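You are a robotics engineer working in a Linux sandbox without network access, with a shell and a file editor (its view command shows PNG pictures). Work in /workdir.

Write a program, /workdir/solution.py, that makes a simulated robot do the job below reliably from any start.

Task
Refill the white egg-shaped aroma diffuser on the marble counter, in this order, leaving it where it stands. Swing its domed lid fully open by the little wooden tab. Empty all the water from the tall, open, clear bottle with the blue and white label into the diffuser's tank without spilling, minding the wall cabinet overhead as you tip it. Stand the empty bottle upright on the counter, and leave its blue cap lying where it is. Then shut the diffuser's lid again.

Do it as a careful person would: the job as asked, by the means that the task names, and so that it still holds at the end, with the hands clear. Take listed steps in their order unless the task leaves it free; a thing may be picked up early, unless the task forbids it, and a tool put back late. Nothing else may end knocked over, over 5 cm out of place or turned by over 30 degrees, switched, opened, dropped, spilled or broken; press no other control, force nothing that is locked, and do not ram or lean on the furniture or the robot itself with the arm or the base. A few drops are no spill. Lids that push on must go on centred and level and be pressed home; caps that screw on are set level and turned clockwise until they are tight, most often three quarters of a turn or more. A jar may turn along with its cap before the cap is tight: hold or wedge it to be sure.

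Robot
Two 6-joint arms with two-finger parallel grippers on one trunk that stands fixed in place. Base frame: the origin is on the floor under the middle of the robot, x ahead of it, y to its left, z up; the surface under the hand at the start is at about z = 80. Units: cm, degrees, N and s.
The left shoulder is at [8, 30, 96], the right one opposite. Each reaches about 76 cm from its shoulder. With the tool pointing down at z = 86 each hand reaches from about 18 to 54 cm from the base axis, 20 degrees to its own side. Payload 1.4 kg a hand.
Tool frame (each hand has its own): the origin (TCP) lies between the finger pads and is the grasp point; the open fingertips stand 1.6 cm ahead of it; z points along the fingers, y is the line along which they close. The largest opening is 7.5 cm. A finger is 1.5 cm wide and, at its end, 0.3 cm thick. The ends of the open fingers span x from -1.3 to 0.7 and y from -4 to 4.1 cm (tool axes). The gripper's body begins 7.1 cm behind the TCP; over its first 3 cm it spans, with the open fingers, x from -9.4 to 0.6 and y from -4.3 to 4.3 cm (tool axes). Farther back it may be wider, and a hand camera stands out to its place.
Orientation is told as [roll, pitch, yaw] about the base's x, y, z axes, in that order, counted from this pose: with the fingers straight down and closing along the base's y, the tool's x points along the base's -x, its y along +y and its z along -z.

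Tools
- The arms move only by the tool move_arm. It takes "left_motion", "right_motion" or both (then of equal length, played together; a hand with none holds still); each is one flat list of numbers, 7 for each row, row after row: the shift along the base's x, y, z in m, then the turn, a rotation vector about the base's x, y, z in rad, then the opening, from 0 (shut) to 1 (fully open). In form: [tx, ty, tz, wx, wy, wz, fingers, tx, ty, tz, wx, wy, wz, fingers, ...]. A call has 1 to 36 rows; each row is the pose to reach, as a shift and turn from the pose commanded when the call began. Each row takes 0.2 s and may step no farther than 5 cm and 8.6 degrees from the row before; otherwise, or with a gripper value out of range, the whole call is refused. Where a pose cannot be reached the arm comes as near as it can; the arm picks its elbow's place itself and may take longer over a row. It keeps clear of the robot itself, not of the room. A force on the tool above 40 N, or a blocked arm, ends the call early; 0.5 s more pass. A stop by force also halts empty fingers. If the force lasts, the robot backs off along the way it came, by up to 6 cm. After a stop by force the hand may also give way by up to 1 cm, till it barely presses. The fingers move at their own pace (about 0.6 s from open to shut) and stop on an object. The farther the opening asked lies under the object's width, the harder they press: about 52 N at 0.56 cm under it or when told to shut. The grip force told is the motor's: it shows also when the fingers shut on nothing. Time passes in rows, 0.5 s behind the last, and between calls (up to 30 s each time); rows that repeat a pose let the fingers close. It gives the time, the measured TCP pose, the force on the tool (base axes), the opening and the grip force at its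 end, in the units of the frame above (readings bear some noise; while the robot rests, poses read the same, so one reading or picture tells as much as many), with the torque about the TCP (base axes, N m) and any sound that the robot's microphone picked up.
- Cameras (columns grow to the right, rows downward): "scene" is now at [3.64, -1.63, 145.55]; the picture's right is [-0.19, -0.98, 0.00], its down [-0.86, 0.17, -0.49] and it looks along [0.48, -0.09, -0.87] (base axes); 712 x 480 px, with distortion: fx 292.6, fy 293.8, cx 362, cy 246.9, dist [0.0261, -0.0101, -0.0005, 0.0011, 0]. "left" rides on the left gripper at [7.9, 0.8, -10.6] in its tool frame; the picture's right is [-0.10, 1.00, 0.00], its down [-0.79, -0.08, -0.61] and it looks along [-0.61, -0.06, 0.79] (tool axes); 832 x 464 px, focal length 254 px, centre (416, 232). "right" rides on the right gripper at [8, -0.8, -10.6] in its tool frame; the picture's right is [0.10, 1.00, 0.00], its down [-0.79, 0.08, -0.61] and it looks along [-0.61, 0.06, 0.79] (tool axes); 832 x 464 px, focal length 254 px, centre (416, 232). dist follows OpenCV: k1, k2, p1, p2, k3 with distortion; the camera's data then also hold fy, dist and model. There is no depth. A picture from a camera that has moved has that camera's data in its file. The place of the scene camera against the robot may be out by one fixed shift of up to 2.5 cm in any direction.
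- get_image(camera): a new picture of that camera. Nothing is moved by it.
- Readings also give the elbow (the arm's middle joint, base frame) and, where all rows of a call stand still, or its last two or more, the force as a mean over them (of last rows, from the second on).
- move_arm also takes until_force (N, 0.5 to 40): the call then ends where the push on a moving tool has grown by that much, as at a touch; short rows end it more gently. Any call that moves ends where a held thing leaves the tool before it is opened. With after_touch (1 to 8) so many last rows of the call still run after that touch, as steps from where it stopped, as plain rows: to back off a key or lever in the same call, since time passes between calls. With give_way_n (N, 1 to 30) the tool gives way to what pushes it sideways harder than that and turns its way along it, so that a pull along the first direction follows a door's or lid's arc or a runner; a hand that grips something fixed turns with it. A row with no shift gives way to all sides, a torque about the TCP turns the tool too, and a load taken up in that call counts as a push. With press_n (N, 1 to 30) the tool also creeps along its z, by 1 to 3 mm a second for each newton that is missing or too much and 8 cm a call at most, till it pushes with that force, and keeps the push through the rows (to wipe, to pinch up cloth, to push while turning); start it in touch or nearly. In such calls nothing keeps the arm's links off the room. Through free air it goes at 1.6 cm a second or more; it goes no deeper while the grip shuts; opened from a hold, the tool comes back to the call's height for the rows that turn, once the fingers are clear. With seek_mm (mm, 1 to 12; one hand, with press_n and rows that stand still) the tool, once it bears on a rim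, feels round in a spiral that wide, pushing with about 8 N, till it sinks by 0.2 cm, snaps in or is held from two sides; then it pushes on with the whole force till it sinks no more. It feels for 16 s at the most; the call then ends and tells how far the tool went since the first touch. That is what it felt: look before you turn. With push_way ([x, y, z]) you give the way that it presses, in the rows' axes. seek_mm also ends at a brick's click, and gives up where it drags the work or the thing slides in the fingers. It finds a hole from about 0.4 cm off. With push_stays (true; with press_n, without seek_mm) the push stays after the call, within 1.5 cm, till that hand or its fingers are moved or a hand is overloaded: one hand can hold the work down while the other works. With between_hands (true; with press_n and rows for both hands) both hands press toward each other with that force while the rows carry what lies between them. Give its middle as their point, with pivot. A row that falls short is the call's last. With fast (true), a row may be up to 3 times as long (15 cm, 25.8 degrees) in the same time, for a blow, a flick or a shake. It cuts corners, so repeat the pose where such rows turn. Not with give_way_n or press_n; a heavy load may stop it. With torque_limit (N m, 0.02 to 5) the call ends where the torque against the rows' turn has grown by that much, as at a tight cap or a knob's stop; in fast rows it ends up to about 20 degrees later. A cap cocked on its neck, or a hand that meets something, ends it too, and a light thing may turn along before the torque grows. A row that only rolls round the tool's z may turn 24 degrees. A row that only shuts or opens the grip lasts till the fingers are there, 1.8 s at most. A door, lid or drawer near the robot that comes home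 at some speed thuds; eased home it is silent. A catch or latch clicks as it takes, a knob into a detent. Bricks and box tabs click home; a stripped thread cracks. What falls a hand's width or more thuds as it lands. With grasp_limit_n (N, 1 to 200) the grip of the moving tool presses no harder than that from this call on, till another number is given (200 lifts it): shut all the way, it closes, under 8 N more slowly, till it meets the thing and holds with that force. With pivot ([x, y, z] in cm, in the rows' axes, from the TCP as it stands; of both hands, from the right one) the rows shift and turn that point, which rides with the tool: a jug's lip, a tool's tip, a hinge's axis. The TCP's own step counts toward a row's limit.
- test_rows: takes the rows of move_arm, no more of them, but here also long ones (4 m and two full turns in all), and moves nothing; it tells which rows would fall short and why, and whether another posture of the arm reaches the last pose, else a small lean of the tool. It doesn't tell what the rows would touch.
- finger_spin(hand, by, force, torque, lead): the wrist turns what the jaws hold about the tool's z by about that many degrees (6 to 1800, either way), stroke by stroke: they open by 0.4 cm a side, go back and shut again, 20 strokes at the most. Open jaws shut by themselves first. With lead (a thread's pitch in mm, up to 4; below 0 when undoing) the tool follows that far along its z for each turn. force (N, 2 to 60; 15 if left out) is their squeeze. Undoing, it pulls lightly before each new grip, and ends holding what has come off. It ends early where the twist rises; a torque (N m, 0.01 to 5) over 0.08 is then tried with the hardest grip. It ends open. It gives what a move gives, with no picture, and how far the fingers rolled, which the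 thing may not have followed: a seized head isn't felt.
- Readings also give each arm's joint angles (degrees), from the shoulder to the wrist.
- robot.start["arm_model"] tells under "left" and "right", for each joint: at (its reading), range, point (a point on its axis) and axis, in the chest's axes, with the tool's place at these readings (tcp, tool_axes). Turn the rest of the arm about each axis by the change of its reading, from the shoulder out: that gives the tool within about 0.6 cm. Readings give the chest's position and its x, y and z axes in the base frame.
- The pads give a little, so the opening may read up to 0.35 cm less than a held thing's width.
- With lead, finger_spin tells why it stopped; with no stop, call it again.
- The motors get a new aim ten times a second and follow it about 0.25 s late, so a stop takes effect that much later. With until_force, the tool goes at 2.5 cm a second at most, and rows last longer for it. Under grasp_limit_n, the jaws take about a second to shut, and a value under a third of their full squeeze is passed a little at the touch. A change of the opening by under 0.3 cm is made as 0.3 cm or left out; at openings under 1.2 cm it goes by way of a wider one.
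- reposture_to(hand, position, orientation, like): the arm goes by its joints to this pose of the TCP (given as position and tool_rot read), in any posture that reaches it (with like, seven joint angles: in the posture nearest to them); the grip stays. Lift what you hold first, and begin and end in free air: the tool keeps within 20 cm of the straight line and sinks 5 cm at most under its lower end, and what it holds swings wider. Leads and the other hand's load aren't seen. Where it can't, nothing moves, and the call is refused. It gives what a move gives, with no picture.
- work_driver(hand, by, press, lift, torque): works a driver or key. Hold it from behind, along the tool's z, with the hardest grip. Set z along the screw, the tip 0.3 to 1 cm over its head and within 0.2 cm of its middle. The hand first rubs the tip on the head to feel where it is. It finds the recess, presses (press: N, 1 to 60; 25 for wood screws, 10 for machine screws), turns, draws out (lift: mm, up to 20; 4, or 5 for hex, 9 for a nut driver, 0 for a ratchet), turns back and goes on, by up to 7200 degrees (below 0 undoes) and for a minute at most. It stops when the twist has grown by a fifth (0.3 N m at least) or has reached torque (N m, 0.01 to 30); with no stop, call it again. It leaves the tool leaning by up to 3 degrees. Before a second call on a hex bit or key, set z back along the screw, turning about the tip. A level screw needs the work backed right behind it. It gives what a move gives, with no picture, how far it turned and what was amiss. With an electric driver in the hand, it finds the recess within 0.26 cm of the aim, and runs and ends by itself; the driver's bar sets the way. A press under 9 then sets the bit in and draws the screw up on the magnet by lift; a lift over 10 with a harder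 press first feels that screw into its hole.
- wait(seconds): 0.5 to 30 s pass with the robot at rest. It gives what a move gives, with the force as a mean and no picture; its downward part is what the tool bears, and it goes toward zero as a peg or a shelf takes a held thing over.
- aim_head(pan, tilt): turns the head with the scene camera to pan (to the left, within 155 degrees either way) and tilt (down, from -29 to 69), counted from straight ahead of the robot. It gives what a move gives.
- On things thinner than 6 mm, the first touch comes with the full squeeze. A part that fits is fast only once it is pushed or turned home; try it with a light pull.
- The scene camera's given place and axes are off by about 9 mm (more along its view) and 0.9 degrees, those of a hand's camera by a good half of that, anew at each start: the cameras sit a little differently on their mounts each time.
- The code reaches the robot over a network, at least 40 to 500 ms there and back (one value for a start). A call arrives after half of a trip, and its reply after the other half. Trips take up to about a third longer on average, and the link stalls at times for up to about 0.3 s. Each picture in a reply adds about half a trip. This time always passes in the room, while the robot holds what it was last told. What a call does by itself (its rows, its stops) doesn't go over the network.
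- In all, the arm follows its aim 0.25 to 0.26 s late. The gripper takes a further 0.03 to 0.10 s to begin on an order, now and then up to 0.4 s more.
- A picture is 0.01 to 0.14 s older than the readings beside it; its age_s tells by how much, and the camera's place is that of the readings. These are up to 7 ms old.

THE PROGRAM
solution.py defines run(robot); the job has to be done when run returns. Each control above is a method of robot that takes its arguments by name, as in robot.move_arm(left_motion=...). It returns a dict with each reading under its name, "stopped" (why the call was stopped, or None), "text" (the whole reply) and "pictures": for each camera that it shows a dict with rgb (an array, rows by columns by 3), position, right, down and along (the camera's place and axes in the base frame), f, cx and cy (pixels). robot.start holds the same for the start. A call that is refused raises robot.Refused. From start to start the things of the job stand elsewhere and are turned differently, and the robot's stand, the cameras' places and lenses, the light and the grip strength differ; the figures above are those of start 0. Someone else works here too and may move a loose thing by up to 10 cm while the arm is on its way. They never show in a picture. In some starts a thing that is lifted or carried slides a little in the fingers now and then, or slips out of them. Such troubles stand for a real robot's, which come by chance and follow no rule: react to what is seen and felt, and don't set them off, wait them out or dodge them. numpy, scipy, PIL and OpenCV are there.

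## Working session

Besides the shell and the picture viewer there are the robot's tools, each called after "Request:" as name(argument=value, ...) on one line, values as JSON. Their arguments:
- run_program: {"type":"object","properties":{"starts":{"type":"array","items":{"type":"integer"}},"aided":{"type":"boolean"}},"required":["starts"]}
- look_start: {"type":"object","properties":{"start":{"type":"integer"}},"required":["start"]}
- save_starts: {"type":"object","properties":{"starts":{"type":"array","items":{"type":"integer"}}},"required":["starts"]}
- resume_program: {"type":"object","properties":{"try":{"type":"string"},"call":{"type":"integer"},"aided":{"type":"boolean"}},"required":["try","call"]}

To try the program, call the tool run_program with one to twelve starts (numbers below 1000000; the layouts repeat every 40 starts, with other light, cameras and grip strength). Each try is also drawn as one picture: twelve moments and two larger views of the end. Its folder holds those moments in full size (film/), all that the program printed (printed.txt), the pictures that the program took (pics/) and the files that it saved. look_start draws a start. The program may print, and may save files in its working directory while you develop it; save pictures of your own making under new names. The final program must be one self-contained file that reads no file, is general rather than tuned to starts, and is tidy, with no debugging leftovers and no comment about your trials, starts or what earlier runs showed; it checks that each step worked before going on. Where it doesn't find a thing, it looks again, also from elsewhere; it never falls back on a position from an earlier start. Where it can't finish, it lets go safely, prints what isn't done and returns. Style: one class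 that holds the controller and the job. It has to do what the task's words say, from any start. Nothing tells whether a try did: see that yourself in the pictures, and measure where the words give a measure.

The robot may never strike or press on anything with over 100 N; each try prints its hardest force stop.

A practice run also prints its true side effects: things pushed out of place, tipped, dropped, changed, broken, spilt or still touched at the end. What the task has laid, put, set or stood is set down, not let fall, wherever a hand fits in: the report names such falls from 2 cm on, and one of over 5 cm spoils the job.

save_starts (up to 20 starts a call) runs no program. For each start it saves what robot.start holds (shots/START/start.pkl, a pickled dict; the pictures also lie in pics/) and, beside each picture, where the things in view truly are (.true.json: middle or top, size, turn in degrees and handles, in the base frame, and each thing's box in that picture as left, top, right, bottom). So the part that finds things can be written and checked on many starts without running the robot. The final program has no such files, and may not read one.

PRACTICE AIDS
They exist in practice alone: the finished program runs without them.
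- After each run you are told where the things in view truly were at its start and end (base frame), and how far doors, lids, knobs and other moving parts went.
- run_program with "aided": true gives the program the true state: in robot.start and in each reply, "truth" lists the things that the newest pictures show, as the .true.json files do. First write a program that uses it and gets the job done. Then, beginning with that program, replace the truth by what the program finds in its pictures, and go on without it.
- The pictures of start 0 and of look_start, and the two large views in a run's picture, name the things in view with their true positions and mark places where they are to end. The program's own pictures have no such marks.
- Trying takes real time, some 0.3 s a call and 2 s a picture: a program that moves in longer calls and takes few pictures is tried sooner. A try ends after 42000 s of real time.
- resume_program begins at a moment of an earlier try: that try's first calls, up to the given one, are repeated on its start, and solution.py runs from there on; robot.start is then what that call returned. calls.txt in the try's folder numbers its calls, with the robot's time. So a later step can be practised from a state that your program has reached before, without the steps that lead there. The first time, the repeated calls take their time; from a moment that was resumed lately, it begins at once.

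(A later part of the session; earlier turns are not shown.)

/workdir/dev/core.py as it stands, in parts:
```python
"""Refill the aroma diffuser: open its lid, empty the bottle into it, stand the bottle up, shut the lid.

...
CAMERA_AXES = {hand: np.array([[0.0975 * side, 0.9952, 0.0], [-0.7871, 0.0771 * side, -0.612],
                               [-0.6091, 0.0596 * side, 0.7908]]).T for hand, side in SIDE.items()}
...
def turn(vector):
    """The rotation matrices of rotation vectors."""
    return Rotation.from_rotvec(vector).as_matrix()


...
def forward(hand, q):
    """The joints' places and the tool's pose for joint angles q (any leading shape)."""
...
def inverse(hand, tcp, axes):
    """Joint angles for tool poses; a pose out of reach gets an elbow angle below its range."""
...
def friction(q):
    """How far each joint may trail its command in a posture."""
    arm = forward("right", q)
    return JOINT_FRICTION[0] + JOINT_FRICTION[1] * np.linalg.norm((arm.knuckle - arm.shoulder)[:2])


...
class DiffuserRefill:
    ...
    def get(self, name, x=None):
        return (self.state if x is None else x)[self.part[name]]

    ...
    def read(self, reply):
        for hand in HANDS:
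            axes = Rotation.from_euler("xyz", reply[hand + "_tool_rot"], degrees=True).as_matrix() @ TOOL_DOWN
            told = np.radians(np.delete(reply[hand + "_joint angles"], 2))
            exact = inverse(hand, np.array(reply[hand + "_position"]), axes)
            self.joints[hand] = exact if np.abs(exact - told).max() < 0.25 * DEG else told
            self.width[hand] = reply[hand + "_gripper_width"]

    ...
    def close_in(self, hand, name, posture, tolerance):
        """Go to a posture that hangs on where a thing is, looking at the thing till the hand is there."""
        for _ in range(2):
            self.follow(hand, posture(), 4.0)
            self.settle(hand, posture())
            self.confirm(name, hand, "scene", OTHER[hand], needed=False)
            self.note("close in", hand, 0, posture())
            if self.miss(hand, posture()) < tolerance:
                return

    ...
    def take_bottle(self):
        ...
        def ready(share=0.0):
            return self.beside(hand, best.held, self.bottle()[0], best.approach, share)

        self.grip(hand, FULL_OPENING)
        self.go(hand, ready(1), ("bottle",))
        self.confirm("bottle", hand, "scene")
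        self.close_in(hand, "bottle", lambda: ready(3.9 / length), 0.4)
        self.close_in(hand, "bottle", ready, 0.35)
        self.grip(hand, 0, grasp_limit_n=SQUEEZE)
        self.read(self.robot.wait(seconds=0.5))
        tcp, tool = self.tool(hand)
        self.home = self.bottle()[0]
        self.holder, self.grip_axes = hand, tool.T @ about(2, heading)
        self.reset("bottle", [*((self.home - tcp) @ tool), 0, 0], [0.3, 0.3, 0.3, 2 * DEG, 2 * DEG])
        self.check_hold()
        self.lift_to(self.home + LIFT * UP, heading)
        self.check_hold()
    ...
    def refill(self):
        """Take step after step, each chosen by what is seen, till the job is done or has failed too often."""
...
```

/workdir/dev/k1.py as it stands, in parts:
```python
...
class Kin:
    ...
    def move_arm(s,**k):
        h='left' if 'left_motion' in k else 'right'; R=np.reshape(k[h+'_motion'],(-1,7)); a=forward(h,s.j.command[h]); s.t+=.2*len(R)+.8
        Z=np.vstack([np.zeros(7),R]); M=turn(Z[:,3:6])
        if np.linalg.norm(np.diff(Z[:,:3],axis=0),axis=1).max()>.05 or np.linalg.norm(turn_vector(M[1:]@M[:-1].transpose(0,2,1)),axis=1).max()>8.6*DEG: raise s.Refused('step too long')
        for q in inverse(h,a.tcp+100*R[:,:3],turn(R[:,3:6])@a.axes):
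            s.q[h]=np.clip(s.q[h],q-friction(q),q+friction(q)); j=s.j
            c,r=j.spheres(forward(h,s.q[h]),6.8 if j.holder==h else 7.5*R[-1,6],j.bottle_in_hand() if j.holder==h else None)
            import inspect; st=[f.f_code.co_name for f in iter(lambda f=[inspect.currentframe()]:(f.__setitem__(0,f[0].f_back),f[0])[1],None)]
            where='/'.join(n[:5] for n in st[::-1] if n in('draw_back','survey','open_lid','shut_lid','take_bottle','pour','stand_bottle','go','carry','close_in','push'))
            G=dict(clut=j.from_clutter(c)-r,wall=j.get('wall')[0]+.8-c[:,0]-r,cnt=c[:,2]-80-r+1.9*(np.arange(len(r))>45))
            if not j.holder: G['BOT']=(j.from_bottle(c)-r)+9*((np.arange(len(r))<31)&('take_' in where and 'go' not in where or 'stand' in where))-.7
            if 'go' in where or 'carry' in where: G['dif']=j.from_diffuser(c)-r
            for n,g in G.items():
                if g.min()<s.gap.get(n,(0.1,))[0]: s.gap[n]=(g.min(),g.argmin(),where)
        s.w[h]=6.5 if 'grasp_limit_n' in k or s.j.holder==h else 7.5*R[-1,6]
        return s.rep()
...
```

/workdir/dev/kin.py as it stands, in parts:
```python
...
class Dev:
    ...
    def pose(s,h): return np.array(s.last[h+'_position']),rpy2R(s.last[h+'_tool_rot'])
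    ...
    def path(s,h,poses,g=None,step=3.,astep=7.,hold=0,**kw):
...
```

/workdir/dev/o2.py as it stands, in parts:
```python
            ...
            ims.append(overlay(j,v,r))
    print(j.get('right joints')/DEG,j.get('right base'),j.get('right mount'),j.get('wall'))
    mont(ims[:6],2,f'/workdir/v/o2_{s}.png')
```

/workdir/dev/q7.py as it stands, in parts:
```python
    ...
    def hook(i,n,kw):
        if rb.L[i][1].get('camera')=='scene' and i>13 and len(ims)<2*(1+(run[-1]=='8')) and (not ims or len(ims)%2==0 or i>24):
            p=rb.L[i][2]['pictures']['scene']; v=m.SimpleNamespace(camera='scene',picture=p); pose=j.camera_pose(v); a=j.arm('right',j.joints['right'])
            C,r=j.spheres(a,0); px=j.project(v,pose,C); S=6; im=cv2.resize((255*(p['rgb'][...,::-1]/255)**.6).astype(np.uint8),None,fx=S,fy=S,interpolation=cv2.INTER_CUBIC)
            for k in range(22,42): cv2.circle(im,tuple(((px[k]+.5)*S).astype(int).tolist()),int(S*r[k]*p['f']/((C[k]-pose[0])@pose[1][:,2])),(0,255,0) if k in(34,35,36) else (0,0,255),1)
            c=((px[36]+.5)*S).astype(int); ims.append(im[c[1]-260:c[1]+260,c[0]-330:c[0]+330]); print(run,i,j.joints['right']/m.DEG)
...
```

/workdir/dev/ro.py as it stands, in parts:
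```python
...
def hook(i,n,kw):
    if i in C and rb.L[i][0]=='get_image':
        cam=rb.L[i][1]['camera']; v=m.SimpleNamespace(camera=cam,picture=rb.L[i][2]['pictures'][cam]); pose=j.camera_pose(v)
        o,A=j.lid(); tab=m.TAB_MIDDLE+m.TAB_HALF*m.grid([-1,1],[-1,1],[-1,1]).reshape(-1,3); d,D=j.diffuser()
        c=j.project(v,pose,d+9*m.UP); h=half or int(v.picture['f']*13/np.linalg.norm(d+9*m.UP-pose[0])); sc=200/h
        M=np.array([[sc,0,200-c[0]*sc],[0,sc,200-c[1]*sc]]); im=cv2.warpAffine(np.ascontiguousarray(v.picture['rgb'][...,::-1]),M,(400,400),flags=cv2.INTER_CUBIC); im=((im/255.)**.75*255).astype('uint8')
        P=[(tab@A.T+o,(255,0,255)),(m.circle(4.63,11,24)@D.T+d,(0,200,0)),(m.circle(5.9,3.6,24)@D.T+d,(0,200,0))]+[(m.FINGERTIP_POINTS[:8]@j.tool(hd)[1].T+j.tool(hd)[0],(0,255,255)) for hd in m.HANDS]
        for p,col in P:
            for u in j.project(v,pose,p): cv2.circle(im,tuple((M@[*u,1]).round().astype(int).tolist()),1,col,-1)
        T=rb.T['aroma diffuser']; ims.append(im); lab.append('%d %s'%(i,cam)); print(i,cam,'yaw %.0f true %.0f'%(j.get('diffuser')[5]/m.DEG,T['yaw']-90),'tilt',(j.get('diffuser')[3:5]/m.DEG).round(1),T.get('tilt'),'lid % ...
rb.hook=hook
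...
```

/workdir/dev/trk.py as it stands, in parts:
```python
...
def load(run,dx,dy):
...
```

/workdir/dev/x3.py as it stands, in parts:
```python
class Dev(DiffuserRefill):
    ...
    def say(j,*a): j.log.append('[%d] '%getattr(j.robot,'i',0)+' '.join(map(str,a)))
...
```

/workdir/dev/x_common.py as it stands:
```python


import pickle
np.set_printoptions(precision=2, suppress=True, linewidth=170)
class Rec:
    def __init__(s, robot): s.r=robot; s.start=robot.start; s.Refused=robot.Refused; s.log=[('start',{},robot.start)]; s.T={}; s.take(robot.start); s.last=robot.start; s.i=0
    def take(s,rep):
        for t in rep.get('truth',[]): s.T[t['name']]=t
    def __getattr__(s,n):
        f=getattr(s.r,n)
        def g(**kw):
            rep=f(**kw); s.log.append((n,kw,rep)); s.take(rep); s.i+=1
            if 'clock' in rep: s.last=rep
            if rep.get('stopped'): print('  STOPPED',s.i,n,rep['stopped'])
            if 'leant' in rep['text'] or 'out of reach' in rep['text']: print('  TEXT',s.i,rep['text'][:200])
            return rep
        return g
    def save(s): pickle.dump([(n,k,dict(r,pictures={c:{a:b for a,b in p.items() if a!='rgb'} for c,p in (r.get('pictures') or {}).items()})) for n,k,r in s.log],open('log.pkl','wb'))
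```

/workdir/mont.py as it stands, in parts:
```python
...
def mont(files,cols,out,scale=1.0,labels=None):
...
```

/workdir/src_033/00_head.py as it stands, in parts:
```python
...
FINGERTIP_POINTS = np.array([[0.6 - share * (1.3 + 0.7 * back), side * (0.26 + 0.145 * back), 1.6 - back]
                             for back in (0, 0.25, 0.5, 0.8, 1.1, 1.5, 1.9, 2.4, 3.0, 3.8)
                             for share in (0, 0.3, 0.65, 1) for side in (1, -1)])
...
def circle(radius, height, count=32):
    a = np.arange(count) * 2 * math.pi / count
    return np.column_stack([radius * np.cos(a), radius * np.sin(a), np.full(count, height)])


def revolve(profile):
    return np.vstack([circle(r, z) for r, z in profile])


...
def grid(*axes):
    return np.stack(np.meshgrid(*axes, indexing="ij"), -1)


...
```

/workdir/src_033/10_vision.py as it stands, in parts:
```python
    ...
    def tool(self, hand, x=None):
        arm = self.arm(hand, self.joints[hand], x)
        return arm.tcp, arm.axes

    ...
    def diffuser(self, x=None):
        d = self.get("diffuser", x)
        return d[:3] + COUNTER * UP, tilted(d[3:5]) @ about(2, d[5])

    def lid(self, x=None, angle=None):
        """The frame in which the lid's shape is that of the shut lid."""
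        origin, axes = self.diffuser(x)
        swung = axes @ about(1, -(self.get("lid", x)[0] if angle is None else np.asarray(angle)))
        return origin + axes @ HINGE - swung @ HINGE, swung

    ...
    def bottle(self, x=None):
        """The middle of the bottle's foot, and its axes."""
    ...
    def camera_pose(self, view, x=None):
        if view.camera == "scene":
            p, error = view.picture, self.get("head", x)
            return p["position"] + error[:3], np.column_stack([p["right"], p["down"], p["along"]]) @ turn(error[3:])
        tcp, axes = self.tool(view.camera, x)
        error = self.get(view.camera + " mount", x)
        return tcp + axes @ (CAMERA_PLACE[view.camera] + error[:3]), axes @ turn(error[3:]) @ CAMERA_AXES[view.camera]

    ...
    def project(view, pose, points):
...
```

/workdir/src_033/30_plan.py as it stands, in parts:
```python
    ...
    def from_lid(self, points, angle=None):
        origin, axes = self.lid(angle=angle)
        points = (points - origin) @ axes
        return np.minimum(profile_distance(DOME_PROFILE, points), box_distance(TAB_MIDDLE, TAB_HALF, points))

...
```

View /workdir/runs/033_start126/film.png

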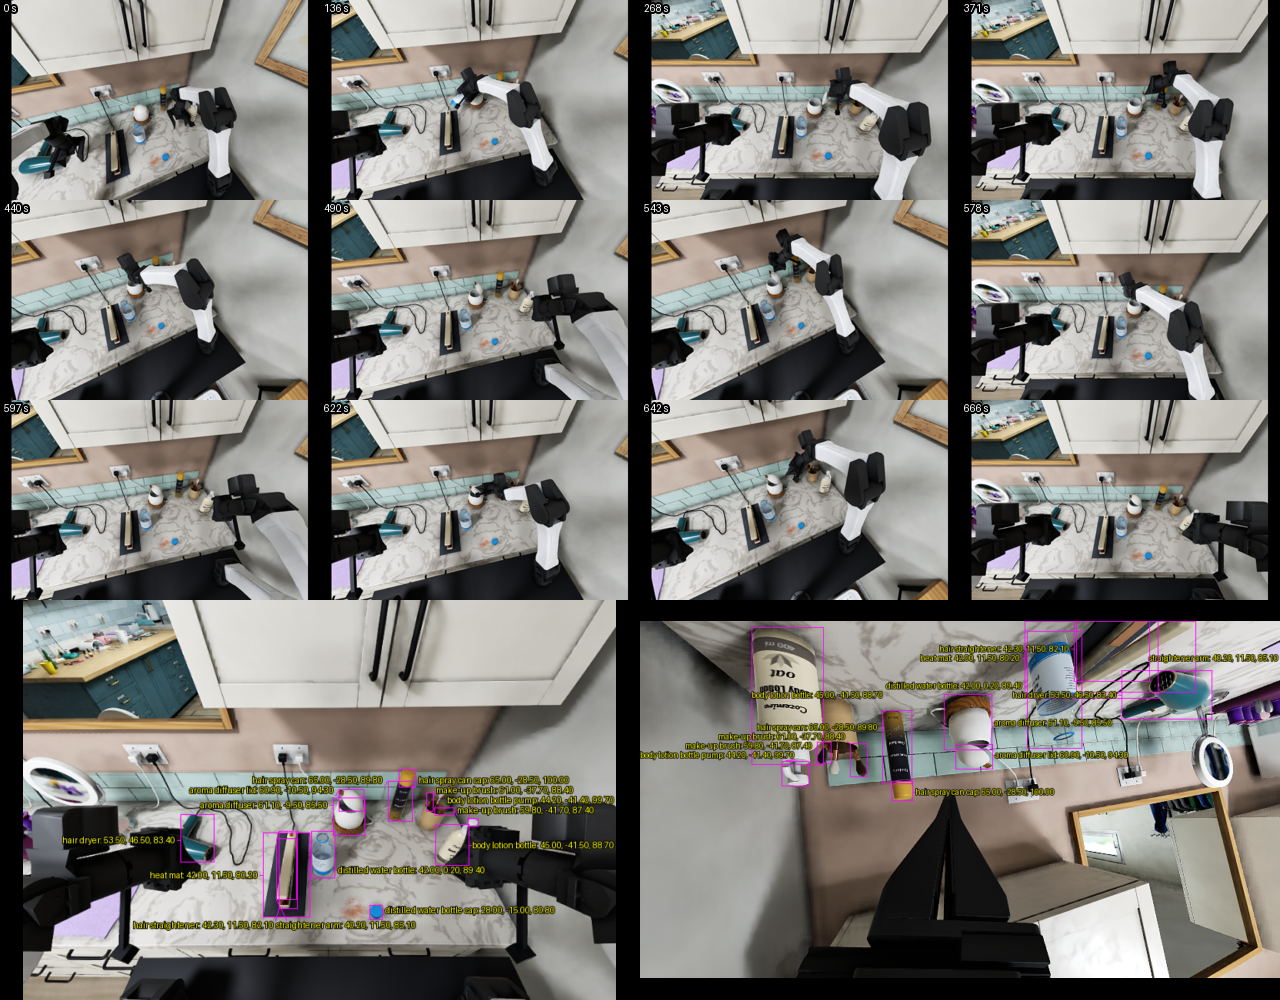

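```bash
cd /workdir; cat > dev/fc.py <<'EOF'
"calls of a final-build run with their pictures"
import sys,glob,json,os,numpy as np,cv2
sys.path.insert(0,'/workdir'); from mont import mont
def calls(run):
    d=f'/workdir/keep/{run}' if os.path.isdir(f'/workdir/keep/{run}/pics') else f'/workdir/runs/{run}'
    F=[f for f in sorted(glob.glob(d+'/pics/*.png'),key=lambda f:int(os.path.basename(f).split('_')[0])) if '/000_' not in f]; C={}
    for l in open(d+'/calls.txt'):
        w=l.split(); C[int(w[0])]=(float(w[1]),w[3],F.pop(0) if w[3]=='get_image' and F else None,' '.join(w[4:]))
    return C
if __name__=='__main__':
    C=calls(sys.argv[1])
    if len(sys.argv)==2:
        print(' '.join(('\n%d@%.0fs HEAD'%(i,t) if n=='aim_head' else '%d%s'%(i,os.path.basename(f).split('_')[1][0].upper()) if f else 'w' if n=='wait' else '.'+x) for i,(t,n,f,x) in C.items()))
    else:
        cs=list(map(int,sys.argv[2].split(',')))
        mont([((cv2.imread(C[c][2])/255.)**.8*255).astype('uint8') for c in cs],int(sys.argv[4]) if len(sys.argv)>4 else 2,'/workdir/v/a.png',float(sys.argv[3]),[str(c) for c in cs])
EOF
cd dev; python fc.py 033_start126; python fc.py 033_start128;  python fc.py 033_start121;  python fc.py 033_start131; ls -l --time-style=full-iso ../runs | tail -13
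```

```text
1@1s HEAD 2S . . . . . . 
9@15s HEAD 10S 11R 12L . 14S 15S . 17L . . . . 22L . 24L . . 27L . 29S 30R 31L . 33S 34R 35L . . 38S 39R 40L . 42S 43R 44L . 46S 47R 48L . 50S 51R 52L . 54S 55R 56L . 58S 59R 60L . 62S 63R 64L . 66S 67R 68L . . . . 
73@77s HEAD 74S 75R 76L . . 79S . 81R . 83R . 85R . 87R 88S 89L . w 92R . . 95R 96R . 98R 99R . 101R 102S 103L 104R . . . 108R 109S 110L . . w 114R . . 117R . 119R . . 122R . . . 126R . . 
129@189s HEAD 130S 131R 132L . 134S 135S . 137R . 139R . 141R . 143S 144R 145L . 147S 148R 149L . . . 
153@217s HEAD 154S 155R 156L . 158S 159S . 161R . . . 165R . 167R . 169S 170R 171L . 173S 174R 175L . . . 
179@250s HEAD 180S 181R 182L . 184S 185S . 187R . . 190R . 192R . 194S 195R 196L . 198S 199R 200L . . . 
204@283s HEAD 205S 206R 207L . 209S 210S . 212R . 214R . 216R . 218S 219R 220L . 222S 223R 224L . . . 
228@317s HEAD 229S 230R 231L . 233S 234S . 236R . . . 240R . 242R . 244S 245R 246L . 248S 249R 250L . . . 
254@352s HEAD 255S 256R 257L . 259S 260S . 262R . 264R . 266R . 268S 269R 270L . 272S 273R 274L . . . 
278@384s HEAD 279S 280R 281L . 283S 284S . 286R . 288R . 290R . . . . 295R . 297S 298R 299L . 301S 302R 303L . . . 
307@421s HEAD 308S 309R 310L . 312S 313S . 315R . . 318R . 320R . 322S 323R 324L . 326S 327R 328L . . . 
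332@453s HEAD 333S 334R 335L . 337S 338S . 340R . 342R . 344R . 346S 347R 348L . 350S 351R 352L . . . 
356@490s HEAD 357S 358R 359L . 361S 362S . 364R . 366R . 368R . 370S 371R 372L . 374S 375R 376L . . . 
380@522s HEAD 381S 382R 383L . 385S 386S . 388R . 390R . . . 394R . 396S 397R 398L . 400S 401R 402L . . . 
406@558s HEAD 407S 408R 409L . 411S 412S . 414R . 416R . . 419R . 421S 422R 423L . 425S 426R 427L . 429S 430R 431L . 433S 434R 435L . . . 
439@597s HEAD 440S 441R 442L . 444S 445S . 447R . 449R . . 452R . . . 456R . 458S 459R 460L . 462S 463R 464L . . . 
468@634s HEAD 469S 470R 471L . 473S 474S . 476R . 478R . 480R . 482S 483R 484L . 486S 487R 488L . . . 
492@666s HEAD 493S 494R 495L

1@1s HEAD 2S . . . . . . 
9@15s HEAD 10S 11R 12L . 14S 15R 16S 17R . 19R . 21R . 23R . 25S 26R 27L . 29S 30R 31L . 33S 34R 35L . 37S 38R 39L . 41S 42R 43L . 45S 46R 47L . 49S 50R 51L . 53S 54R 55L . 57S 58R 59L . 61S 62R 63L . . . . 
68@76s HEAD 69S 70R 71L . . 74S . 76R . 78R . 80R . w 83R . . . 87R 88R . 90R 91R . 93R 94S 95L . 97R 98S 99L . w 102R . . 105R . 107R . 109R . . . 113R . . 
116@176s HEAD 117S 118R 119L . 121S 122S . 124L . . 127L . 129L . 131S 132R 133L . 135S 136R 137L . 139S 140R 141L . 143S 144R 145L . 147S 148R 149L . . . 
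153@223s HEAD 154S 155R 156L . 158S 159S . 161R . 163R . . . . 168R . 170R . . . . 175R . 177S 178R 179L . 181S 182R 183L . 185S 186R 187L . 189S 190R 191L . 193S 194R 195L . 197S 198R 199L . 201S 202R 203L . . . . . 
209@286s HEAD 210S 211R 212L

1@1s HEAD 2S . . . . . . 
9@15s HEAD 10S 11R 12L . . 15S 16S . 18R . . 21R . . . 25R . . 28S 29R 30L . 32S 33R 34L . 36S 37R 38L . 40S 41R 42L . 44S 45R 46L . 48S 49R 50L . 52S 53R 54L . 56S 57R 58L . 60S 61R 62L . 64S 65R 66L . . . . . 
72@83s HEAD 73S 74R 75L . . 78S . 80R . . 83R . 85R . w 88R . . 91R 92R . 94R 95R . 97R 98S 99L 100R . 102R 103S 104L . . . . 109R . 111R 112R . 114R 115S 116L 117R . . . . 122R 123S 124L . . w 128R . . 131R . 133R . . 136R . . . 140R . . . 
144@221s HEAD 145S 146R 147L . 149S 150S . 152R . 154R . 156R . 158S 159R 160L . 162S 163R 164L . 166S 167R 168L . 170S 171R 172L . 174S 175R 176L . 178S 179R 180L . 182S 183R 184L . 186S 187R 188L . 190S 191R 192L . 194S 195R 196L . . . . 
201@274s HEAD 202S 203R 204L

1@2s HEAD 2S . . . . . . 
9@18s HEAD 10S 11R 12L . . 15S 16S . 18R . . . . 23R . . 26R . 28R . 30S 31R 32L . 34S 35R 36L . 38S 39R 40L . 42S 43R 44L . 46S 47R 48L . 50S 51R 52L . 54S 55R 56L . 58S 59R 60L . 62S 63R 64L . 66S 67R 68L . . . . . 
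74@109s HEAD 75S 76R 77L . . 80S . 82R . . 85R . 87R . w 90R . . 93R 94R . 96R 97R . 99R 100S 101L . . 104R 105S . . w 109R . . 112R . 114R . . 117R . . . 121R . . 
124@234s HEAD 125S 126R 127L . 129S 130S . 132R . 134R . 136R . 138S 139R 140L . 142S 143R 144L . 146S 147R 148L . 150S 151R 152L . 154S 155R 156L . 158S 159R 160L . 162S 163R 164L . 166S 167R 168L . 170S 171R 172L . 174S 175R 176L . . . . 
181@306s HEAD 182S 183R 184L
drwxr-xr-x 4 agent agent 4096 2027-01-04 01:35:14.071582017 +0000 032_start87
drwxr-xr-x 4 agent agent 4096 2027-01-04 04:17:31.067992707 +0000 033_start120
drwxr-xr-x 4 agent agent 4096 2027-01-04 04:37:28.604043218 +0000 033_start121
drwxr-xr-x 4 agent agent 4096 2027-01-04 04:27:32.812018088 +0000 033_start122
drwxr-xr-x 4 agent agent 4096 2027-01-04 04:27:40.656018419 +0000 033_start123
drwxr-xr-x 4 agent agent 4096 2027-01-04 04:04:14.371959104 +0000 033_start124
drwxr-xr-x 4 agent agent 4096 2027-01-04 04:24:08.868009486 +0000 033_start125
drwxr-xr-x 4 agent agent 4096 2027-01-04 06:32:14.220333641 +0000 033_start126
drwxr-xr-x 4 agent agent 4096 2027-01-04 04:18:57.351996347 +0000 033_start127
drwxr-xr-x 4 agent agent 4096 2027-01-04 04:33:18.408032665 +0000 033_start128
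drwxr-xr-x 4 agent agent 4096 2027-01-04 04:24:22.768010072 +0000 033_start129
drwxr-xr-x 4 agent agent 4096 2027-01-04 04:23:31.236007899 +0000 033_start130
drwxr-xr-x 4 agent agent 4096 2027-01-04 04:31:32.144028183 +0000 033_start131
```

```bash
cd /workdir/dev; cat > cr.py <<'EOF'
"cr.py run calls x,y,z half_cm cols: crops round a world point"
from fc import *
C=calls(sys.argv[1]); P=np.array(eval(sys.argv[3])); H=float(sys.argv[4]); ims=[];lab=[]; S=int(sys.argv[6]) if len(sys.argv)>6 else 400
for c in map(int,sys.argv[2].split(',')):
    f=C[c][2]; p=json.load(open(f[:-3]+'json')); l=(P-p['position'])@np.column_stack([p['right'],p['down'],p['along']]); u=p['f']*l[:2]/l[2]+[p['cx'],p['cy']]; sc=S/2/(p['f']*H/np.linalg.norm(l))
    im=cv2.warpAffine(cv2.imread(f),np.array([[sc,0,S/2-u[0]*sc],[0,sc,S/2-u[1]*sc]]),(S,S),flags=cv2.INTER_CUBIC); ims.append(((im/255.)**.8*255).astype('uint8')); lab.append('%d %s'%(c,f.split('_')[-1][:-4]))
mont(ims,int(sys.argv[5]),'/workdir/v/a.png',1,lab)
EOF
python cr.py 033_start126 143,144,145,147,148,149,272,273,274 61,-12,95 14 3
```

```text
(no output)
```

View /workdir/v/a.png

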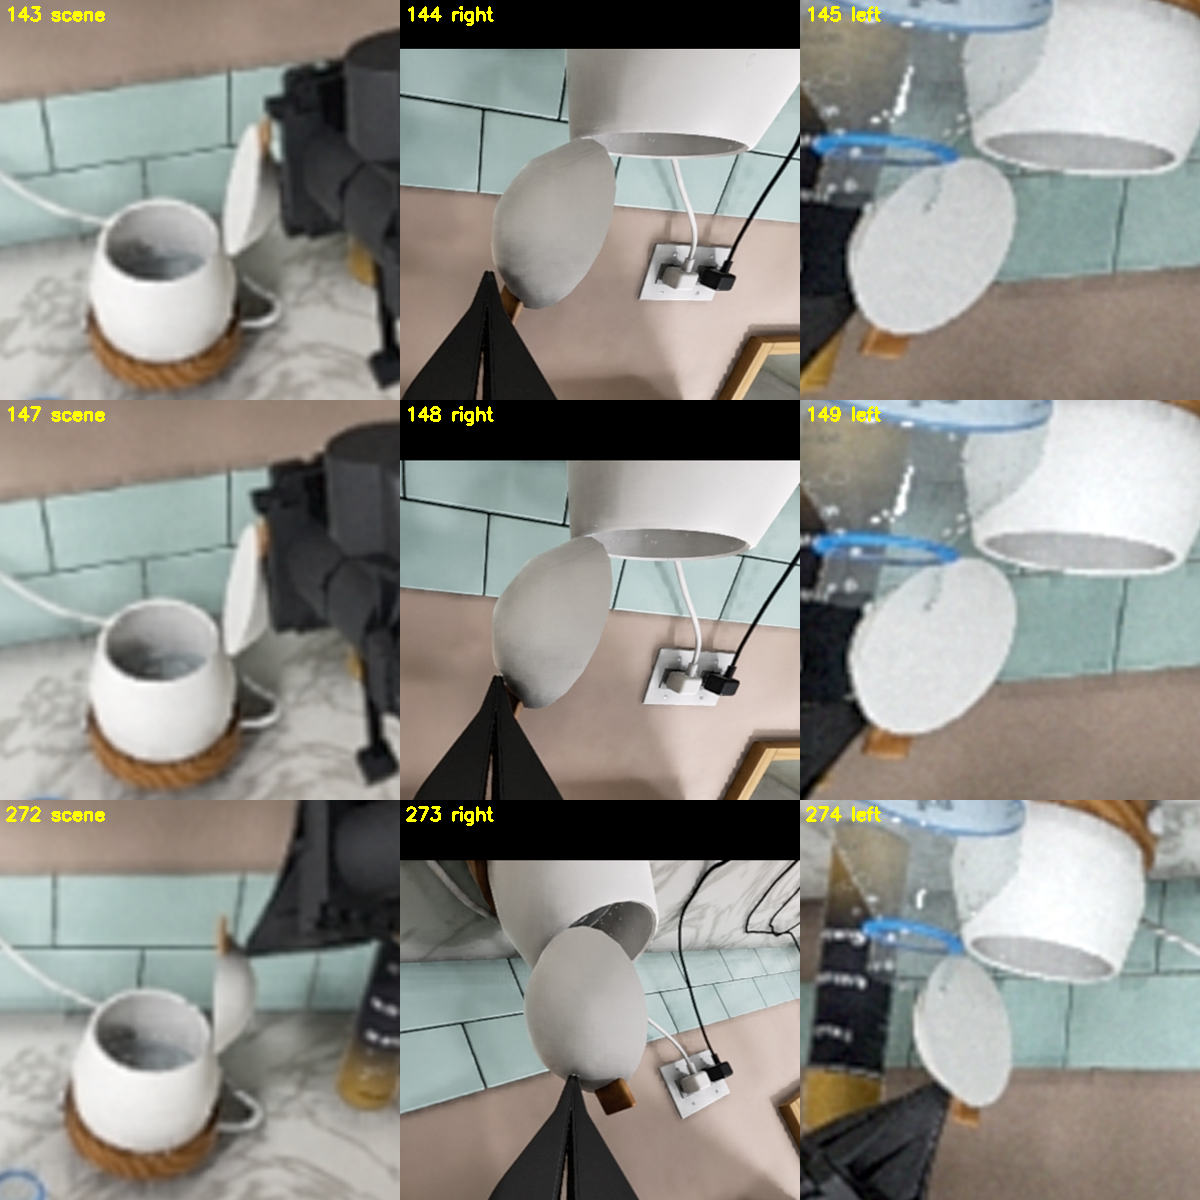

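```bash
cd /workdir; cat src/*.py dev/x_common.py dev/x3.py > dev033.py; cd dev; cat > rf.py <<'EOF'
"replay a final-build run from its pictures alone"
from fc import *
from rep import load,End
np.set_printoptions(precision=2,suppress=True,linewidth=170)
def pic(f):
    p=json.load(open(f[:-3]+'json')); p['rgb']=np.ascontiguousarray(cv2.imread(f)[...,::-1]); p['position']=np.array(p['position']); return p
class Ghost:
    Refused=type('Refused',(Exception,),{})
    def __init__(s,m,run,upto=1e9):
        s.m=m; s.C=calls(run); s.P=[i for i,c in s.C.items() if c[2]]; s.i=0; s.upto=upto; s.T={}; s.j=None; s.hook=None; s.err={}
        d=os.path.dirname(s.C[s.P[0]][2]); s.q={h:s.joints(h,d+f'/000_{h}.png') for h in m.HANDS}; s.w={h:7.5 for h in m.HANDS}; s.start=s.rep()
    def joints(s,h,f):
        m=s.m; p=json.load(open(f[:-3]+'json')); A=m.Rotation.from_matrix(np.column_stack([p['right'],p['down'],p['along']])@m.CAMERA_AXES[h].T).as_matrix()
        return m.inverse(h,p['position']-A@TOLD[h],A)
    def rep(s):
        m=s.m; r=dict(stopped=None,text='')
        for h in m.HANDS:
            a=m.forward(h,s.q[h]); r.update({h+'_position':a.tcp,h+'_tool_rot':m.Rotation.from_matrix(a.axes@m.TOOL_DOWN).as_euler('xyz',degrees=True),h+'_joint angles':np.insert(s.q[h]/m.DEG,2,0),h+'_gripper_width':s.w[h]})
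        return r
    def wait(s,**k): return s.rep()
    aim_head=wait
    def move_arm(s,**k):
        m=s.m; h='left' if 'left_motion' in k else 'right'; R=np.reshape(k[h+'_motion'],(-1,7)); a=m.forward(h,s.j.command[h])
        s.rows=m.inverse(h,a.tcp+100*R[:,:3],m.turn(R[:,3:6])@a.axes)
        for q in s.rows: s.q[h]=np.clip(s.q[h],q-s.j.sag[h]-m.friction(q),q-s.j.sag[h]+m.friction(q))
        s.w[h]=6.6 if 'grasp_limit_n' in k or s.j.holder==h else 7.5*R[-1,6]
        if s.hook: s.hook('move',h)
        return s.rep()
    def get_image(s,camera):
        if not s.P or s.P[0]>s.upto: raise End
        while camera not in s.C[s.P[0]][2].split('/')[-1]:
            back=[k for k in range(s.i,0,-1) if all(s.C[n][2] for n in range(k,s.i+1)) and camera in s.C[k][2].split('/')[-1]]
            if back: s.j.say('REUSED',back[0]); return dict(pictures={camera:pic(s.C[back[0]][2])})
            s.j.say('SKIPPED',s.P.pop(0))
        s.i=k=s.P.pop(0)
        while k in s.C and s.C[k][2]:
            for h in s.m.HANDS:
                if h in s.C[k][2].split('/')[-1]:
                    q=s.joints(h,s.C[k][2])
                    if np.abs(q-s.q[h]).max()>1e-3: s.err[h]=s.m.forward(h,q).tcp-s.m.forward(h,s.q[h]).tcp
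                    s.q[h]=s.j.joints[h]=q
            k+=1
        if s.hook: s.hook('pic',camera)
        return dict(pictures={camera:pic(s.C[s.i][2])})
import core
TOLD=core.CAMERA_PLACE
def replay(run,upto,hook=None,build='/workdir/dev033.py',note=None):
    m=load(build); g=Ghost(m,run,upto); j=g.j=m.Dev(g); j.log=[]; g.hook=hook and (lambda *a:hook(m,g,j,*a))
    if note: j.hook=lambda *a:note(m,g,j,*a)
    try: j.refill()
    except End: pass
    return m,g,j
if __name__=='__main__':
    def note(m,g,j,tag,*a):
        if tag in('survey','close in','behind','lifted','pour','stood'):
            j.say('   D',j.get('diffuser')/[1,1,1,m.DEG,m.DEG,m.DEG],'mountR',j.get('right mount')/[1,1,1,m.DEG,m.DEG,m.DEG],'jR',(j.get('right joints')/m.DEG).round(1),'lag',{h[0]:e.round(1).tolist() for h,e in g.err.items()}); g.err={}
    m,g,j=replay(sys.argv[1],int(sys.argv[2]),note=note)
    print('\n'.join(l.replace('None ','') for l in j.log if int(l[1:l.index(']')])>=int(sys.argv[3]) and ' push ' not in l))
EOF
python rf.py 033_start126 200 64
```

```text
Setback: the fingertips came off the lid.
Setback: the fingertips came off the lid.
Setback: the fingertips came off the lid.
[64]    D [61.07 -9.64 -0.13  0.88  0.91 76.24] mountR [-0.79 -0.22 -0.06 -0.01 -0.11  0.04] jR [-0.1 -0.9  0.6  1.3 -2.5  1.3] lag {'l': [0.2, 0.2, -0.1]} seen 94 1.23 true None
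[68]    D [61.07 -9.64 -0.13  0.88  0.91 76.24] mountR [-0.79 -0.22 -0.06 -0.01 -0.11  0.04] jR [-0.1 -0.9  0.6  1.3 -2.5  1.3] lag {'l': [0.2, 0.2, -0.0]} seen 104 1.33 true None
[76] track scene bottle 80/113 
[76] track scene diffuser 39/40 
[76] track right diffuser 50/57 
[76] track left diffuser 57/74 
[76] lid search [ 77. 103.] 1.35
[76] track scene diffuser 39/40 
[76] track right diffuser 50/56 
[76] track left diffuser 57/75 
[76]    D [60.89 -9.71 -0.13  0.76  0.9  77.93] mountR [-0.79 -0.22 -0.09  0.01 -0.11  0.03] jR [-0.2 -0.9  0.6  1.3 -2.5  1.3] lag {'l': [-0.0, -0.1, -0.1]}
[76] survey r 0 lid /104 D / [60.9 -9.7] B / [43.7 -4.5 89.4] 0 w 0.0  sag0.0 wall 74.7 -50.5
[76] plan right 3.8 (array([8.9, 0. , 2. ]), [60.0, 7.0, 1.5])
[79] track scene bottle 79/113 
[81] track right bottle 94/103 
[83] track right bottle 78/96 
[83]    D [60.94 -9.95 -0.14  0.66  0.81 78.03] mountR [-0.79 -0.23 -0.09 -0.05 -0.03  0.08] jR [ 0.3 -0.2 -0.   1.3 -1.7  1.9] lag {'r': [0.1, 0.1, -0.3]}
[83] close in r 0 lid /104 D / [60.9 -9.9] B / [43.8 -4.7 89.4] 0 w 7.5 miss [ 0.1  0.2 -0.3] sag0.0 
[85] track right bottle 43/67 
[85]    D [60.96 -9.92 -0.13  0.65  0.79 78.08] mountR [-0.8  -0.22 -0.03 -0.06 -0.11  0.09] jR [ 0.1  0.2 -0.1  1.3 -1.8  1.8] lag {'r': [-0.1, 0.3, -0.2]}
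[85] close in r 0 lid /103 D / [61.  -9.9] B / [44.3 -4.1 89.4] 0 w 7.5 miss [-0.6 -0.4 -0.3] sag0.0 
[87] track right bottle 25/59 NO
[88] track scene bottle 32/75 NO
[89] track left bottle 75/107 
[89]    D [60.98 -9.92 -0.13  0.64  0.8  78.12] mountR [-0.8  -0.23 -0.03 -0.07 -0.12  0.09] jR [ 0.1  0.1 -0.1  1.3 -1.8  1.8] lag {'r': [-0.0, 0.2, -0.1]}
[89] close in r 0 lid /103 D / [61.  -9.9] B / [44.4 -4.1 89.4] 0 w 7.5 miss [-0.   0.2 -0.1] sag0.0 
[92] track right bottle 50/59 
[95] track right bottle 49/58 
[95]    D [61.01 -9.88 -0.14  0.65  0.81 78.22] mountR [-0.83 -0.22  0.09 -0.07 -0.22  0.09] jR [ 0.   0.3 -0.   1.4 -1.9  1.8] lag {'r': [-0.4, 0.1, -0.3]}
[95] lifted r 0 lid /103 D / [61.  -9.9] B / [44.  -3.9 93.1] 2 w 6.6  sag0.0 
[96] track right bottle 52/62 
[96] plan  1.2 [[-10.0, -40.0, 0.0, 0.0], [-32.2, -40.0, 0.0, -0.0], [-36.5, -40.0, 0.1, -0.0], [-38.2, -40.0, 0.5, -0.1], [-33.2, -40.0, 2.5, -0.2]]
[98] track right bottle 46/55 
[99] track right diffuser 50/72 
[101] track right bottle 48/58 
[102] track scene diffuser 13/13 NO
[103] track left diffuser 13/19 NO
[104] track right diffuser 63/91 
[104]    D [60.92 -9.97 -0.1   0.54  0.85 78.16] mountR [-0.85 -0.26  0.13 -0.31 -0.25  0.04] jR [-0.5  0.8  0.   0.8 -2.2  1.5] lag {'r': [-0.2, 0.2, -0.1]}
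[104] pour r 44 lid /103 D / [ 60.9 -10. ] B / [53.9 -1.2 91.5] 44 w 6.6 miss [0. 0. 0.] sag0.3 
[108] track right bottle 42/53 
[109] track scene diffuser 18/18 NO
[110] track left diffuser 43/49 
[110]    D [ 60.89 -10.01  -0.11   0.56   0.8   78.16] mountR [-0.79 -0.31  0.01 -0.61 -0.25  0.01] jR [-0.6  0.8  0.4  0.5 -1.8  1.6] lag {'r': [0.4, 0.1, 0.6]}
[110] pour r 68 lid /103 D / [ 60.9 -10. ] B / [55.7 -0.8 92.8] 68 w 6.6 miss [0. 0. 0.] sag1.8 
[110]    D [ 60.89 -10.01  -0.11   0.56   0.8   78.16] mountR [-0.79 -0.31  0.01 -0.61 -0.25  0.01] jR [-0.6  0.8  0.4  0.5 -1.8  1.6] lag {}
[110] pour r 127 lid /103 D / [ 60.9 -10. ] B / [ 59.4  -3.2 105.1] 129 w 6.6 miss [-0.   0.  -0.5] sag1.8 
[114] track right bottle 42/53 
[117] track right bottle 48/57 
[119] track right bottle 39/49 
[122] track right bottle 41/50 
[122] down r 0 lid /103 D / [ 60.9 -10. ] B / [44.4 -1.  89. ] 0 w 6.6  sag1.8 
[126] track right bottle 85/107 
[126]    D [ 61.61 -10.29  -0.09   0.48   0.76  78.18] mountR [-0.79 -0.31  0.05 -0.63 -0.28  0.06] jR [-0.8  0.6  0.4  0.6 -2.   1.5] lag {'r': [-3.4, -0.7, 0.1]}
[126] stood r 0 lid /103 D / [ 61.6 -10.3] B / [42.6 -0.5 89.4] 0 w 7.5  sag0.0 
[132] track scene bottle 85/113 
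[132] track scene diffuser 44/44 
[132] track right diffuser 53/57 
[132] track left diffuser 49/64 
[132] lid search [ 78. 103.] 1.38
[132] track scene diffuser 44/44 
[132] track right diffuser 49/55 
[132] track left diffuser 50/65 
[132]    D [ 61.57 -10.3   -0.1    0.47   0.73  78.19] mountR [-0.79 -0.32  0.08 -0.67 -0.29  0.06] jR [-0.9  0.6  0.1  0.9 -1.9  1.4] lag {'r': [-0.1, 0.0, 0.2]}
[132] survey r 0 lid /104 D / [ 61.6 -10.3] B / [42.7 -0.5 89.4] 0 w 0.0  sag0.0 wall 75.4 -51.0
[132] plan right (2.0, 0.0) 0 0.7 [[8.0, 16.0, 0.0], [8.0, 16.0, 0.0]]
[134] track scene bottle 86/114 
[135] track scene diffuser 43/43 
[137] track right diffuser 83/101 
[139] track right diffuser 69/74 
[139]    D [ 61.56 -10.26  -0.1    0.47   0.74  78.25] mountR [-0.8  -0.3   0.12 -0.61 -0.32  0.07] jR [-0.8  0.8 -0.1  1.  -1.9  1.4] lag {'r': [0.5, 0.0, -0.1]}
[139] close in r 0 lid /104 D / [ 61.6 -10.3] B / [42.7 -0.5 89.4] 0 w 0.0 miss [ 0.5  0.1 -0.1] sag0.0 
[141] track right diffuser 59/59 
[141]    D [ 61.56 -10.25  -0.1    0.47   0.73  78.3 ] mountR [-0.8  -0.3   0.12 -0.61 -0.32  0.07] jR [-0.8  0.8 -0.1  1.  -1.9  1.3] lag {'r': [0.7, 2.2, -0.5]}
[141] close in r 0 lid /104 D / [ 61.6 -10.3] B / [42.7 -0.5 89.4] 0 w 0.0 miss [ 0.7  2.2 -0.4] sag0.0 
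[141] REUSED 141
[141] track right diffuser 10/10 NO
[143] track scene diffuser 31/31 
[143]    D [ 61.56 -10.25  -0.1    0.47   0.73  78.31] mountR [-0.8  -0.3   0.12 -0.61 -0.32  0.07] jR [-0.8  0.8 -0.1  1.  -1.9  1.3] lag {'r': [0.4, 1.7, 0.4]}
[143] close in r 0 lid /104 D / [ 61.6 -10.2] B / [42.7 -0.5 89.4] 0 w 0.0 miss [0.4 1.8 0.4] sag0.0 
[144] track right diffuser 55/55 
[144]    D [ 61.56 -10.25  -0.1    0.47   0.72  78.33] mountR [-0.8  -0.31  0.12 -0.61 -0.32  0.06] jR [-0.8  0.8 -0.1  1.  -1.9  1.3] lag {'r': [0.4, 1.8, 0.4]}
[144] close in r 0 lid /104 D / [ 61.6 -10.2] B / [42.7 -0.5 89.4] 0 w 0.0 miss [0.4 1.7 0.4] sag0.0 
[144] REUSED 143
[144] REUSED 144
[145]    D [ 61.56 -10.25  -0.1    0.47   0.72  78.33] mountR [-0.8  -0.31  0.12 -0.61 -0.32  0.06] jR [-0.8  0.8 -0.1  1.  -1.9  1.3] lag {} seen 102 1.29 true None
[149]    D [ 61.56 -10.25  -0.1    0.47   0.72  78.33] mountR [-0.8  -0.31  0.12 -0.61 -0.32  0.06] jR [-0.8  0.8 -0.1  1.  -1.9  1.3] lag {'r': [0.1, -0.3, -0.5]} seen 104 0.83 true None
[149] SETBACK the fingertips came off the lid
[156] track scene bottle 82/116 
[156] track scene diffuser 46/47 
[156] track right diffuser 36/38 
[156] track left diffuser 41/52 
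[156] lid search [ 79. 103.] 1.09
[156] track scene diffuser 46/47 
[156] track right diffuser 36/38 
[156] track left diffuser 41/53 
[156]    D [ 61.47 -10.07  -0.1    0.43   0.72  78.91] mountR [-0.8  -0.3   0.14 -0.59 -0.31  0.06] jR [-0.5  0.8 -0.4  1.3 -2.   1.3] lag {'r': [0.0, -0.0, 0.1], 'l': [0.1, 0.1, -0.1]}
[156] survey r 0 lid /104 D / [ 61.5 -10.1] B / [42.6 -0.4 89.4] 0 w 0.0  sag0.0 wall 75.2 -50.5
[156] plan right (2.0, 0.0) 0 0.7 [[40.0, 24.0, 24.0], [40.0, 24.0, 24.0]]
[158] track scene bottle 83/117 
[159] track scene diffuser 45/47 
[161] track right diffuser 104/115 
[165] track right diffuser 89/94 
[165]    D [ 61.57 -10.12  -0.09   0.37   0.71  79.49] mountR [-0.82 -0.29  0.16 -0.57 -0.28  0.08] jR [-0.4  0.5 -0.2  1.3 -2.1  1.4] lag {'r': [0.3, 0.1, -0.3]}
[165] close in r 0 lid /104 D / [ 61.6 -10.1] B / [42.6 -0.4 89.4] 0 w 0.0 miss [ 0.4  0.  -0.3] sag0.0 
[167] track right diffuser 58/59 
[167]    D [ 61.58 -10.12  -0.09   0.36   0.71  79.43] mountR [-0.82 -0.29  0.16 -0.57 -0.27  0.07] jR [-0.4  0.5 -0.2  1.3 -2.1  1.4] lag {'r': [0.5, 2.3, -0.4]}
[167] close in r 0 lid /104 D / [ 61.6 -10.1] B / [42.6 -0.4 89.4] 0 w 0.0 miss [ 0.6  2.3 -0.2] sag0.0 
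[167] REUSED 167
[167] track right diffuser 35/46 
[167]    D [ 61.58 -10.12  -0.09   0.36   0.71  79.43] mountR [-0.82 -0.3   0.15 -0.57 -0.27  0.05] jR [-0.4  0.5 -0.2  1.3 -2.1  1.4] lag {}
[167] close in r 0 lid /104 D / [ 61.6 -10.1] B / [42.6 -0.4 89.4] 0 w 0.0 miss [ 0. -0. -0.] sag0.0 
[171]    D [ 61.58 -10.12  -0.09   0.36   0.71  79.43] mountR [-0.82 -0.3   0.15 -0.57 -0.27  0.05] jR [-0.4  0.5 -0.2  1.3 -2.1  1.4] lag {'r': [0.1, 0.2, -0.0]} seen 104 1.27 true None
[175]    D [ 61.58 -10.12  -0.09   0.36   0.71  79.43] mountR [-0.82 -0.3   0.15 -0.57 -0.27  0.05] jR [-0.4  0.5 -0.2  1.3 -2.1  1.4] lag {'r': [-0.0, -0.2, -0.5]} seen 102 0.86 true None
[175] SETBACK the fingertips came off the lid
[182] track scene bottle 84/114 
[182] track scene diffuser 46/47 
[182] track right diffuser 48/54 
[182] track left diffuser 43/53 
[182] lid search [ 80. 103.] 1.16
[182] track scene diffuser 46/47 
[182] track right diffuser 48/53 
[182] track left diffuser 43/54 
[182]    D [ 61.59 -10.02  -0.09   0.33   0.68  79.72] mountR [-0.82 -0.3   0.15 -0.57 -0.26  0.04] jR [-0.3  0.7 -0.3  1.3 -2.1  1.4] lag {'r': [0.0, 0.1, -0.0], 'l': [-0.1, 0.0, -0.1]}
[182] survey r 0 lid /103 D / [ 61.6 -10. ] B / [42.6 -0.4 89.4] 0 w 0.0  sag0.0 wall 75.4 -50.5
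[182] plan right (2.0, 0.0) 0 0.7 [[8.0, 40.0, 12.0], [8.0, 40.0, 12.0]]
[184] track scene bottle 89/114 
[185] track scene diffuser 45/46 
[187] track right diffuser 88/94 
[190] track right diffuser 75/80 
[190]    D [ 61.61 -10.06  -0.09   0.24   0.62  79.4 ] mountR [-0.83 -0.3   0.17 -0.58 -0.26  0.04] jR [-0.3  0.8 -0.4  1.2 -2.1  1.4] lag {'r': [-0.1, 0.1, -0.7]}
[190] close in r 0 lid /103 D / [ 61.6 -10.1] B / [42.6 -0.4 89.4] 0 w 0.0 miss [-0.1  0.1 -0.8] sag0.0 
[192] track right diffuser 41/43 
[192]    D [ 61.61 -10.05  -0.09   0.23   0.61  79.43] mountR [-0.82 -0.3   0.16 -0.59 -0.27  0.04] jR [-0.3  0.8 -0.3  1.2 -2.   1.4] lag {'r': [0.4, 2.3, -0.6]}
[192] close in r 0 lid /103 D / [ 61.6 -10.1] B / [42.6 -0.4 89.4] 0 w 0.0 miss [ 0.5  2.2 -0.6] sag0.0 
[192] REUSED 192
[192] track right diffuser 15/28 NO
[194] track scene diffuser 36/36 
[194]    D [ 61.61 -10.05  -0.09   0.23   0.61  79.43] mountR [-0.82 -0.3   0.16 -0.59 -0.26  0.04] jR [-0.3  0.8 -0.3  1.2 -2.   1.4] lag {'r': [0.3, 1.8, 0.1]}
[194] close in r 0 lid /103 D / [ 61.6 -10.1] B / [42.6 -0.4 89.4] 0 w 0.0 miss [0.3 1.8 0.3] sag0.0 
[195] track right diffuser 45/45 
[195]    D [ 61.61 -10.05  -0.09   0.22   0.61  79.46] mountR [-0.82 -0.3   0.16 -0.6  -0.26  0.04] jR [-0.3  0.8 -0.3  1.2 -2.   1.4] lag {'r': [0.3, 1.8, 0.3]}
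[195] close in r 0 lid /103 D / [ 61.6 -10.1] B / [42.6 -0.4 89.4] 0 w 0.0 miss [0.3 1.8 0.3] sag0.0 
[195] REUSED 194
[195] REUSED 195
[196]    D [ 61.61 -10.05  -0.09   0.22   0.61  79.46] mountR [-0.82 -0.3   0.16 -0.6  -0.26  0.04] jR [-0.3  0.8 -0.3  1.2 -2.   1.4] lag {} seen 104 1.14 true None
[200]    D [ 61.61 -10.05  -0.09   0.22   0.61  79.46] mountR [-0.82 -0.3   0.16 -0.6  -0.26  0.04] jR [-0.3  0.8 -0.3  1.2 -2.   1.4] lag {'r': [0.0, -0.2, -0.3]} seen 102 0.52 true None
[200] SETBACK the fingertips came off the lid
```

```bash
cd /workdir/dev; cat > ro2.py <<'EOF'
"ro2.py run calls: overlay from a ghost replay"
from rf import *
run=sys.argv[1]; C=list(map(int,sys.argv[2].split(','))); I={}
def hook(m,g,j,what,cam):
    if what=='pic' and g.i in C:
        v=m.SimpleNamespace(camera=cam,picture=pic(g.C[g.i][2])); pose=j.camera_pose(v)
        o,A=j.lid(); tab=m.TAB_MIDDLE+m.TAB_HALF*m.grid([-1,1],[-1,1],[-1,1]).reshape(-1,3); d,D=j.diffuser()
        c=j.project(v,pose,d+14*m.UP); h=int(v.picture['f']*14/np.linalg.norm(d+14*m.UP-pose[0])); sc=220/h
        M=np.array([[sc,0,220-c[0]*sc],[0,sc,220-c[1]*sc]]); im=cv2.warpAffine(np.ascontiguousarray(v.picture['rgb'][...,::-1]),M,(440,440),flags=cv2.INTER_CUBIC); im=((im/255.)**.65*255).astype('uint8')
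        f,B=j.bottle()
        P=[(tab@A.T+o,(255,0,255)),(m.revolve(m.DOME_PROFILE)@A.T+o,(0,0,255)),(m.circle(4.63,11,24)@D.T+d,(0,200,0)),(m.circle(5.9,3.6,24)@D.T+d,(0,200,0)),(np.vstack([m.circle(1.5,17.3,12),m.circle(3.39,11.45,24),m.circle(3.39,4.12,24)])@B.T+f,(0,128,255))]+[(m.FINGERTIP_POINTS@j.tool(hd)[1].T+j.tool(hd)[0],(0,255,255)) for hd in m.HANDS]
        for p,col in P:
            for u in j.project(v,pose,p): cv2.circle(im,tuple((M@[*u,1]).round().astype(int).tolist()),1,col,-1)
        I[g.i]=im
        for hd in m.HANDS:
            t,R=j.tool(hd); l=(t+R@m.FINGERTIP-o)@A
            if np.linalg.norm(l)<25: print(g.i,cam,hd,'tip in lid',l,'gap %.2f'%j.from_lid(t+m.FINGERTIP_POINTS@R.T).min(),'lid %.0f'%(j.get('lid')[0]/m.DEG),'mount',j.get(hd+' mount')[:3])
replay(run,max(C),hook)
mont([I[c] for c in C if c in I],3,'/workdir/v/a.png',1,[str(c) for c in C if c in I])
EOF
python ro2.py 033_start126 137,139,141,143,144,145,147,148,149
```

```text
137 right right tip in lid [ 3.1  -0.1  19.59] gap 5.78 lid 104 mount [-0.79 -0.32  0.08]
139 right right tip in lid [ 2.42 -0.36 16.47] gap 2.62 lid 104 mount [-0.8  -0.3   0.12]
141 right right tip in lid [ 1.55 -0.07 14.48] gap 0.46 lid 104 mount [-0.8  -0.3   0.12]
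143 scene right tip in lid [ 1.95 -0.05 12.57] gap -1.20 lid 104 mount [-0.8  -0.3   0.12]
144 right right tip in lid [ 1.95 -0.05 12.57] gap -1.20 lid 104 mount [-0.8  -0.3   0.12]
145 left right tip in lid [ 2.51  0.02 12.57] gap -0.94 lid 104 mount [-0.8  -0.31  0.12]
147 scene right tip in lid [ 1.92 -0.15 13.08] gap -0.82 lid 93 mount [-0.8  -0.31  0.12]
148 right right tip in lid [ 1.92 -0.15 13.08] gap -0.82 lid 93 mount [-0.8  -0.31  0.12]
149 left right tip in lid [ 1.92 -0.14 13.07] gap -0.83 lid 93 mount [-0.8  -0.31  0.12]
Setback: the fingertips came off the lid.
```

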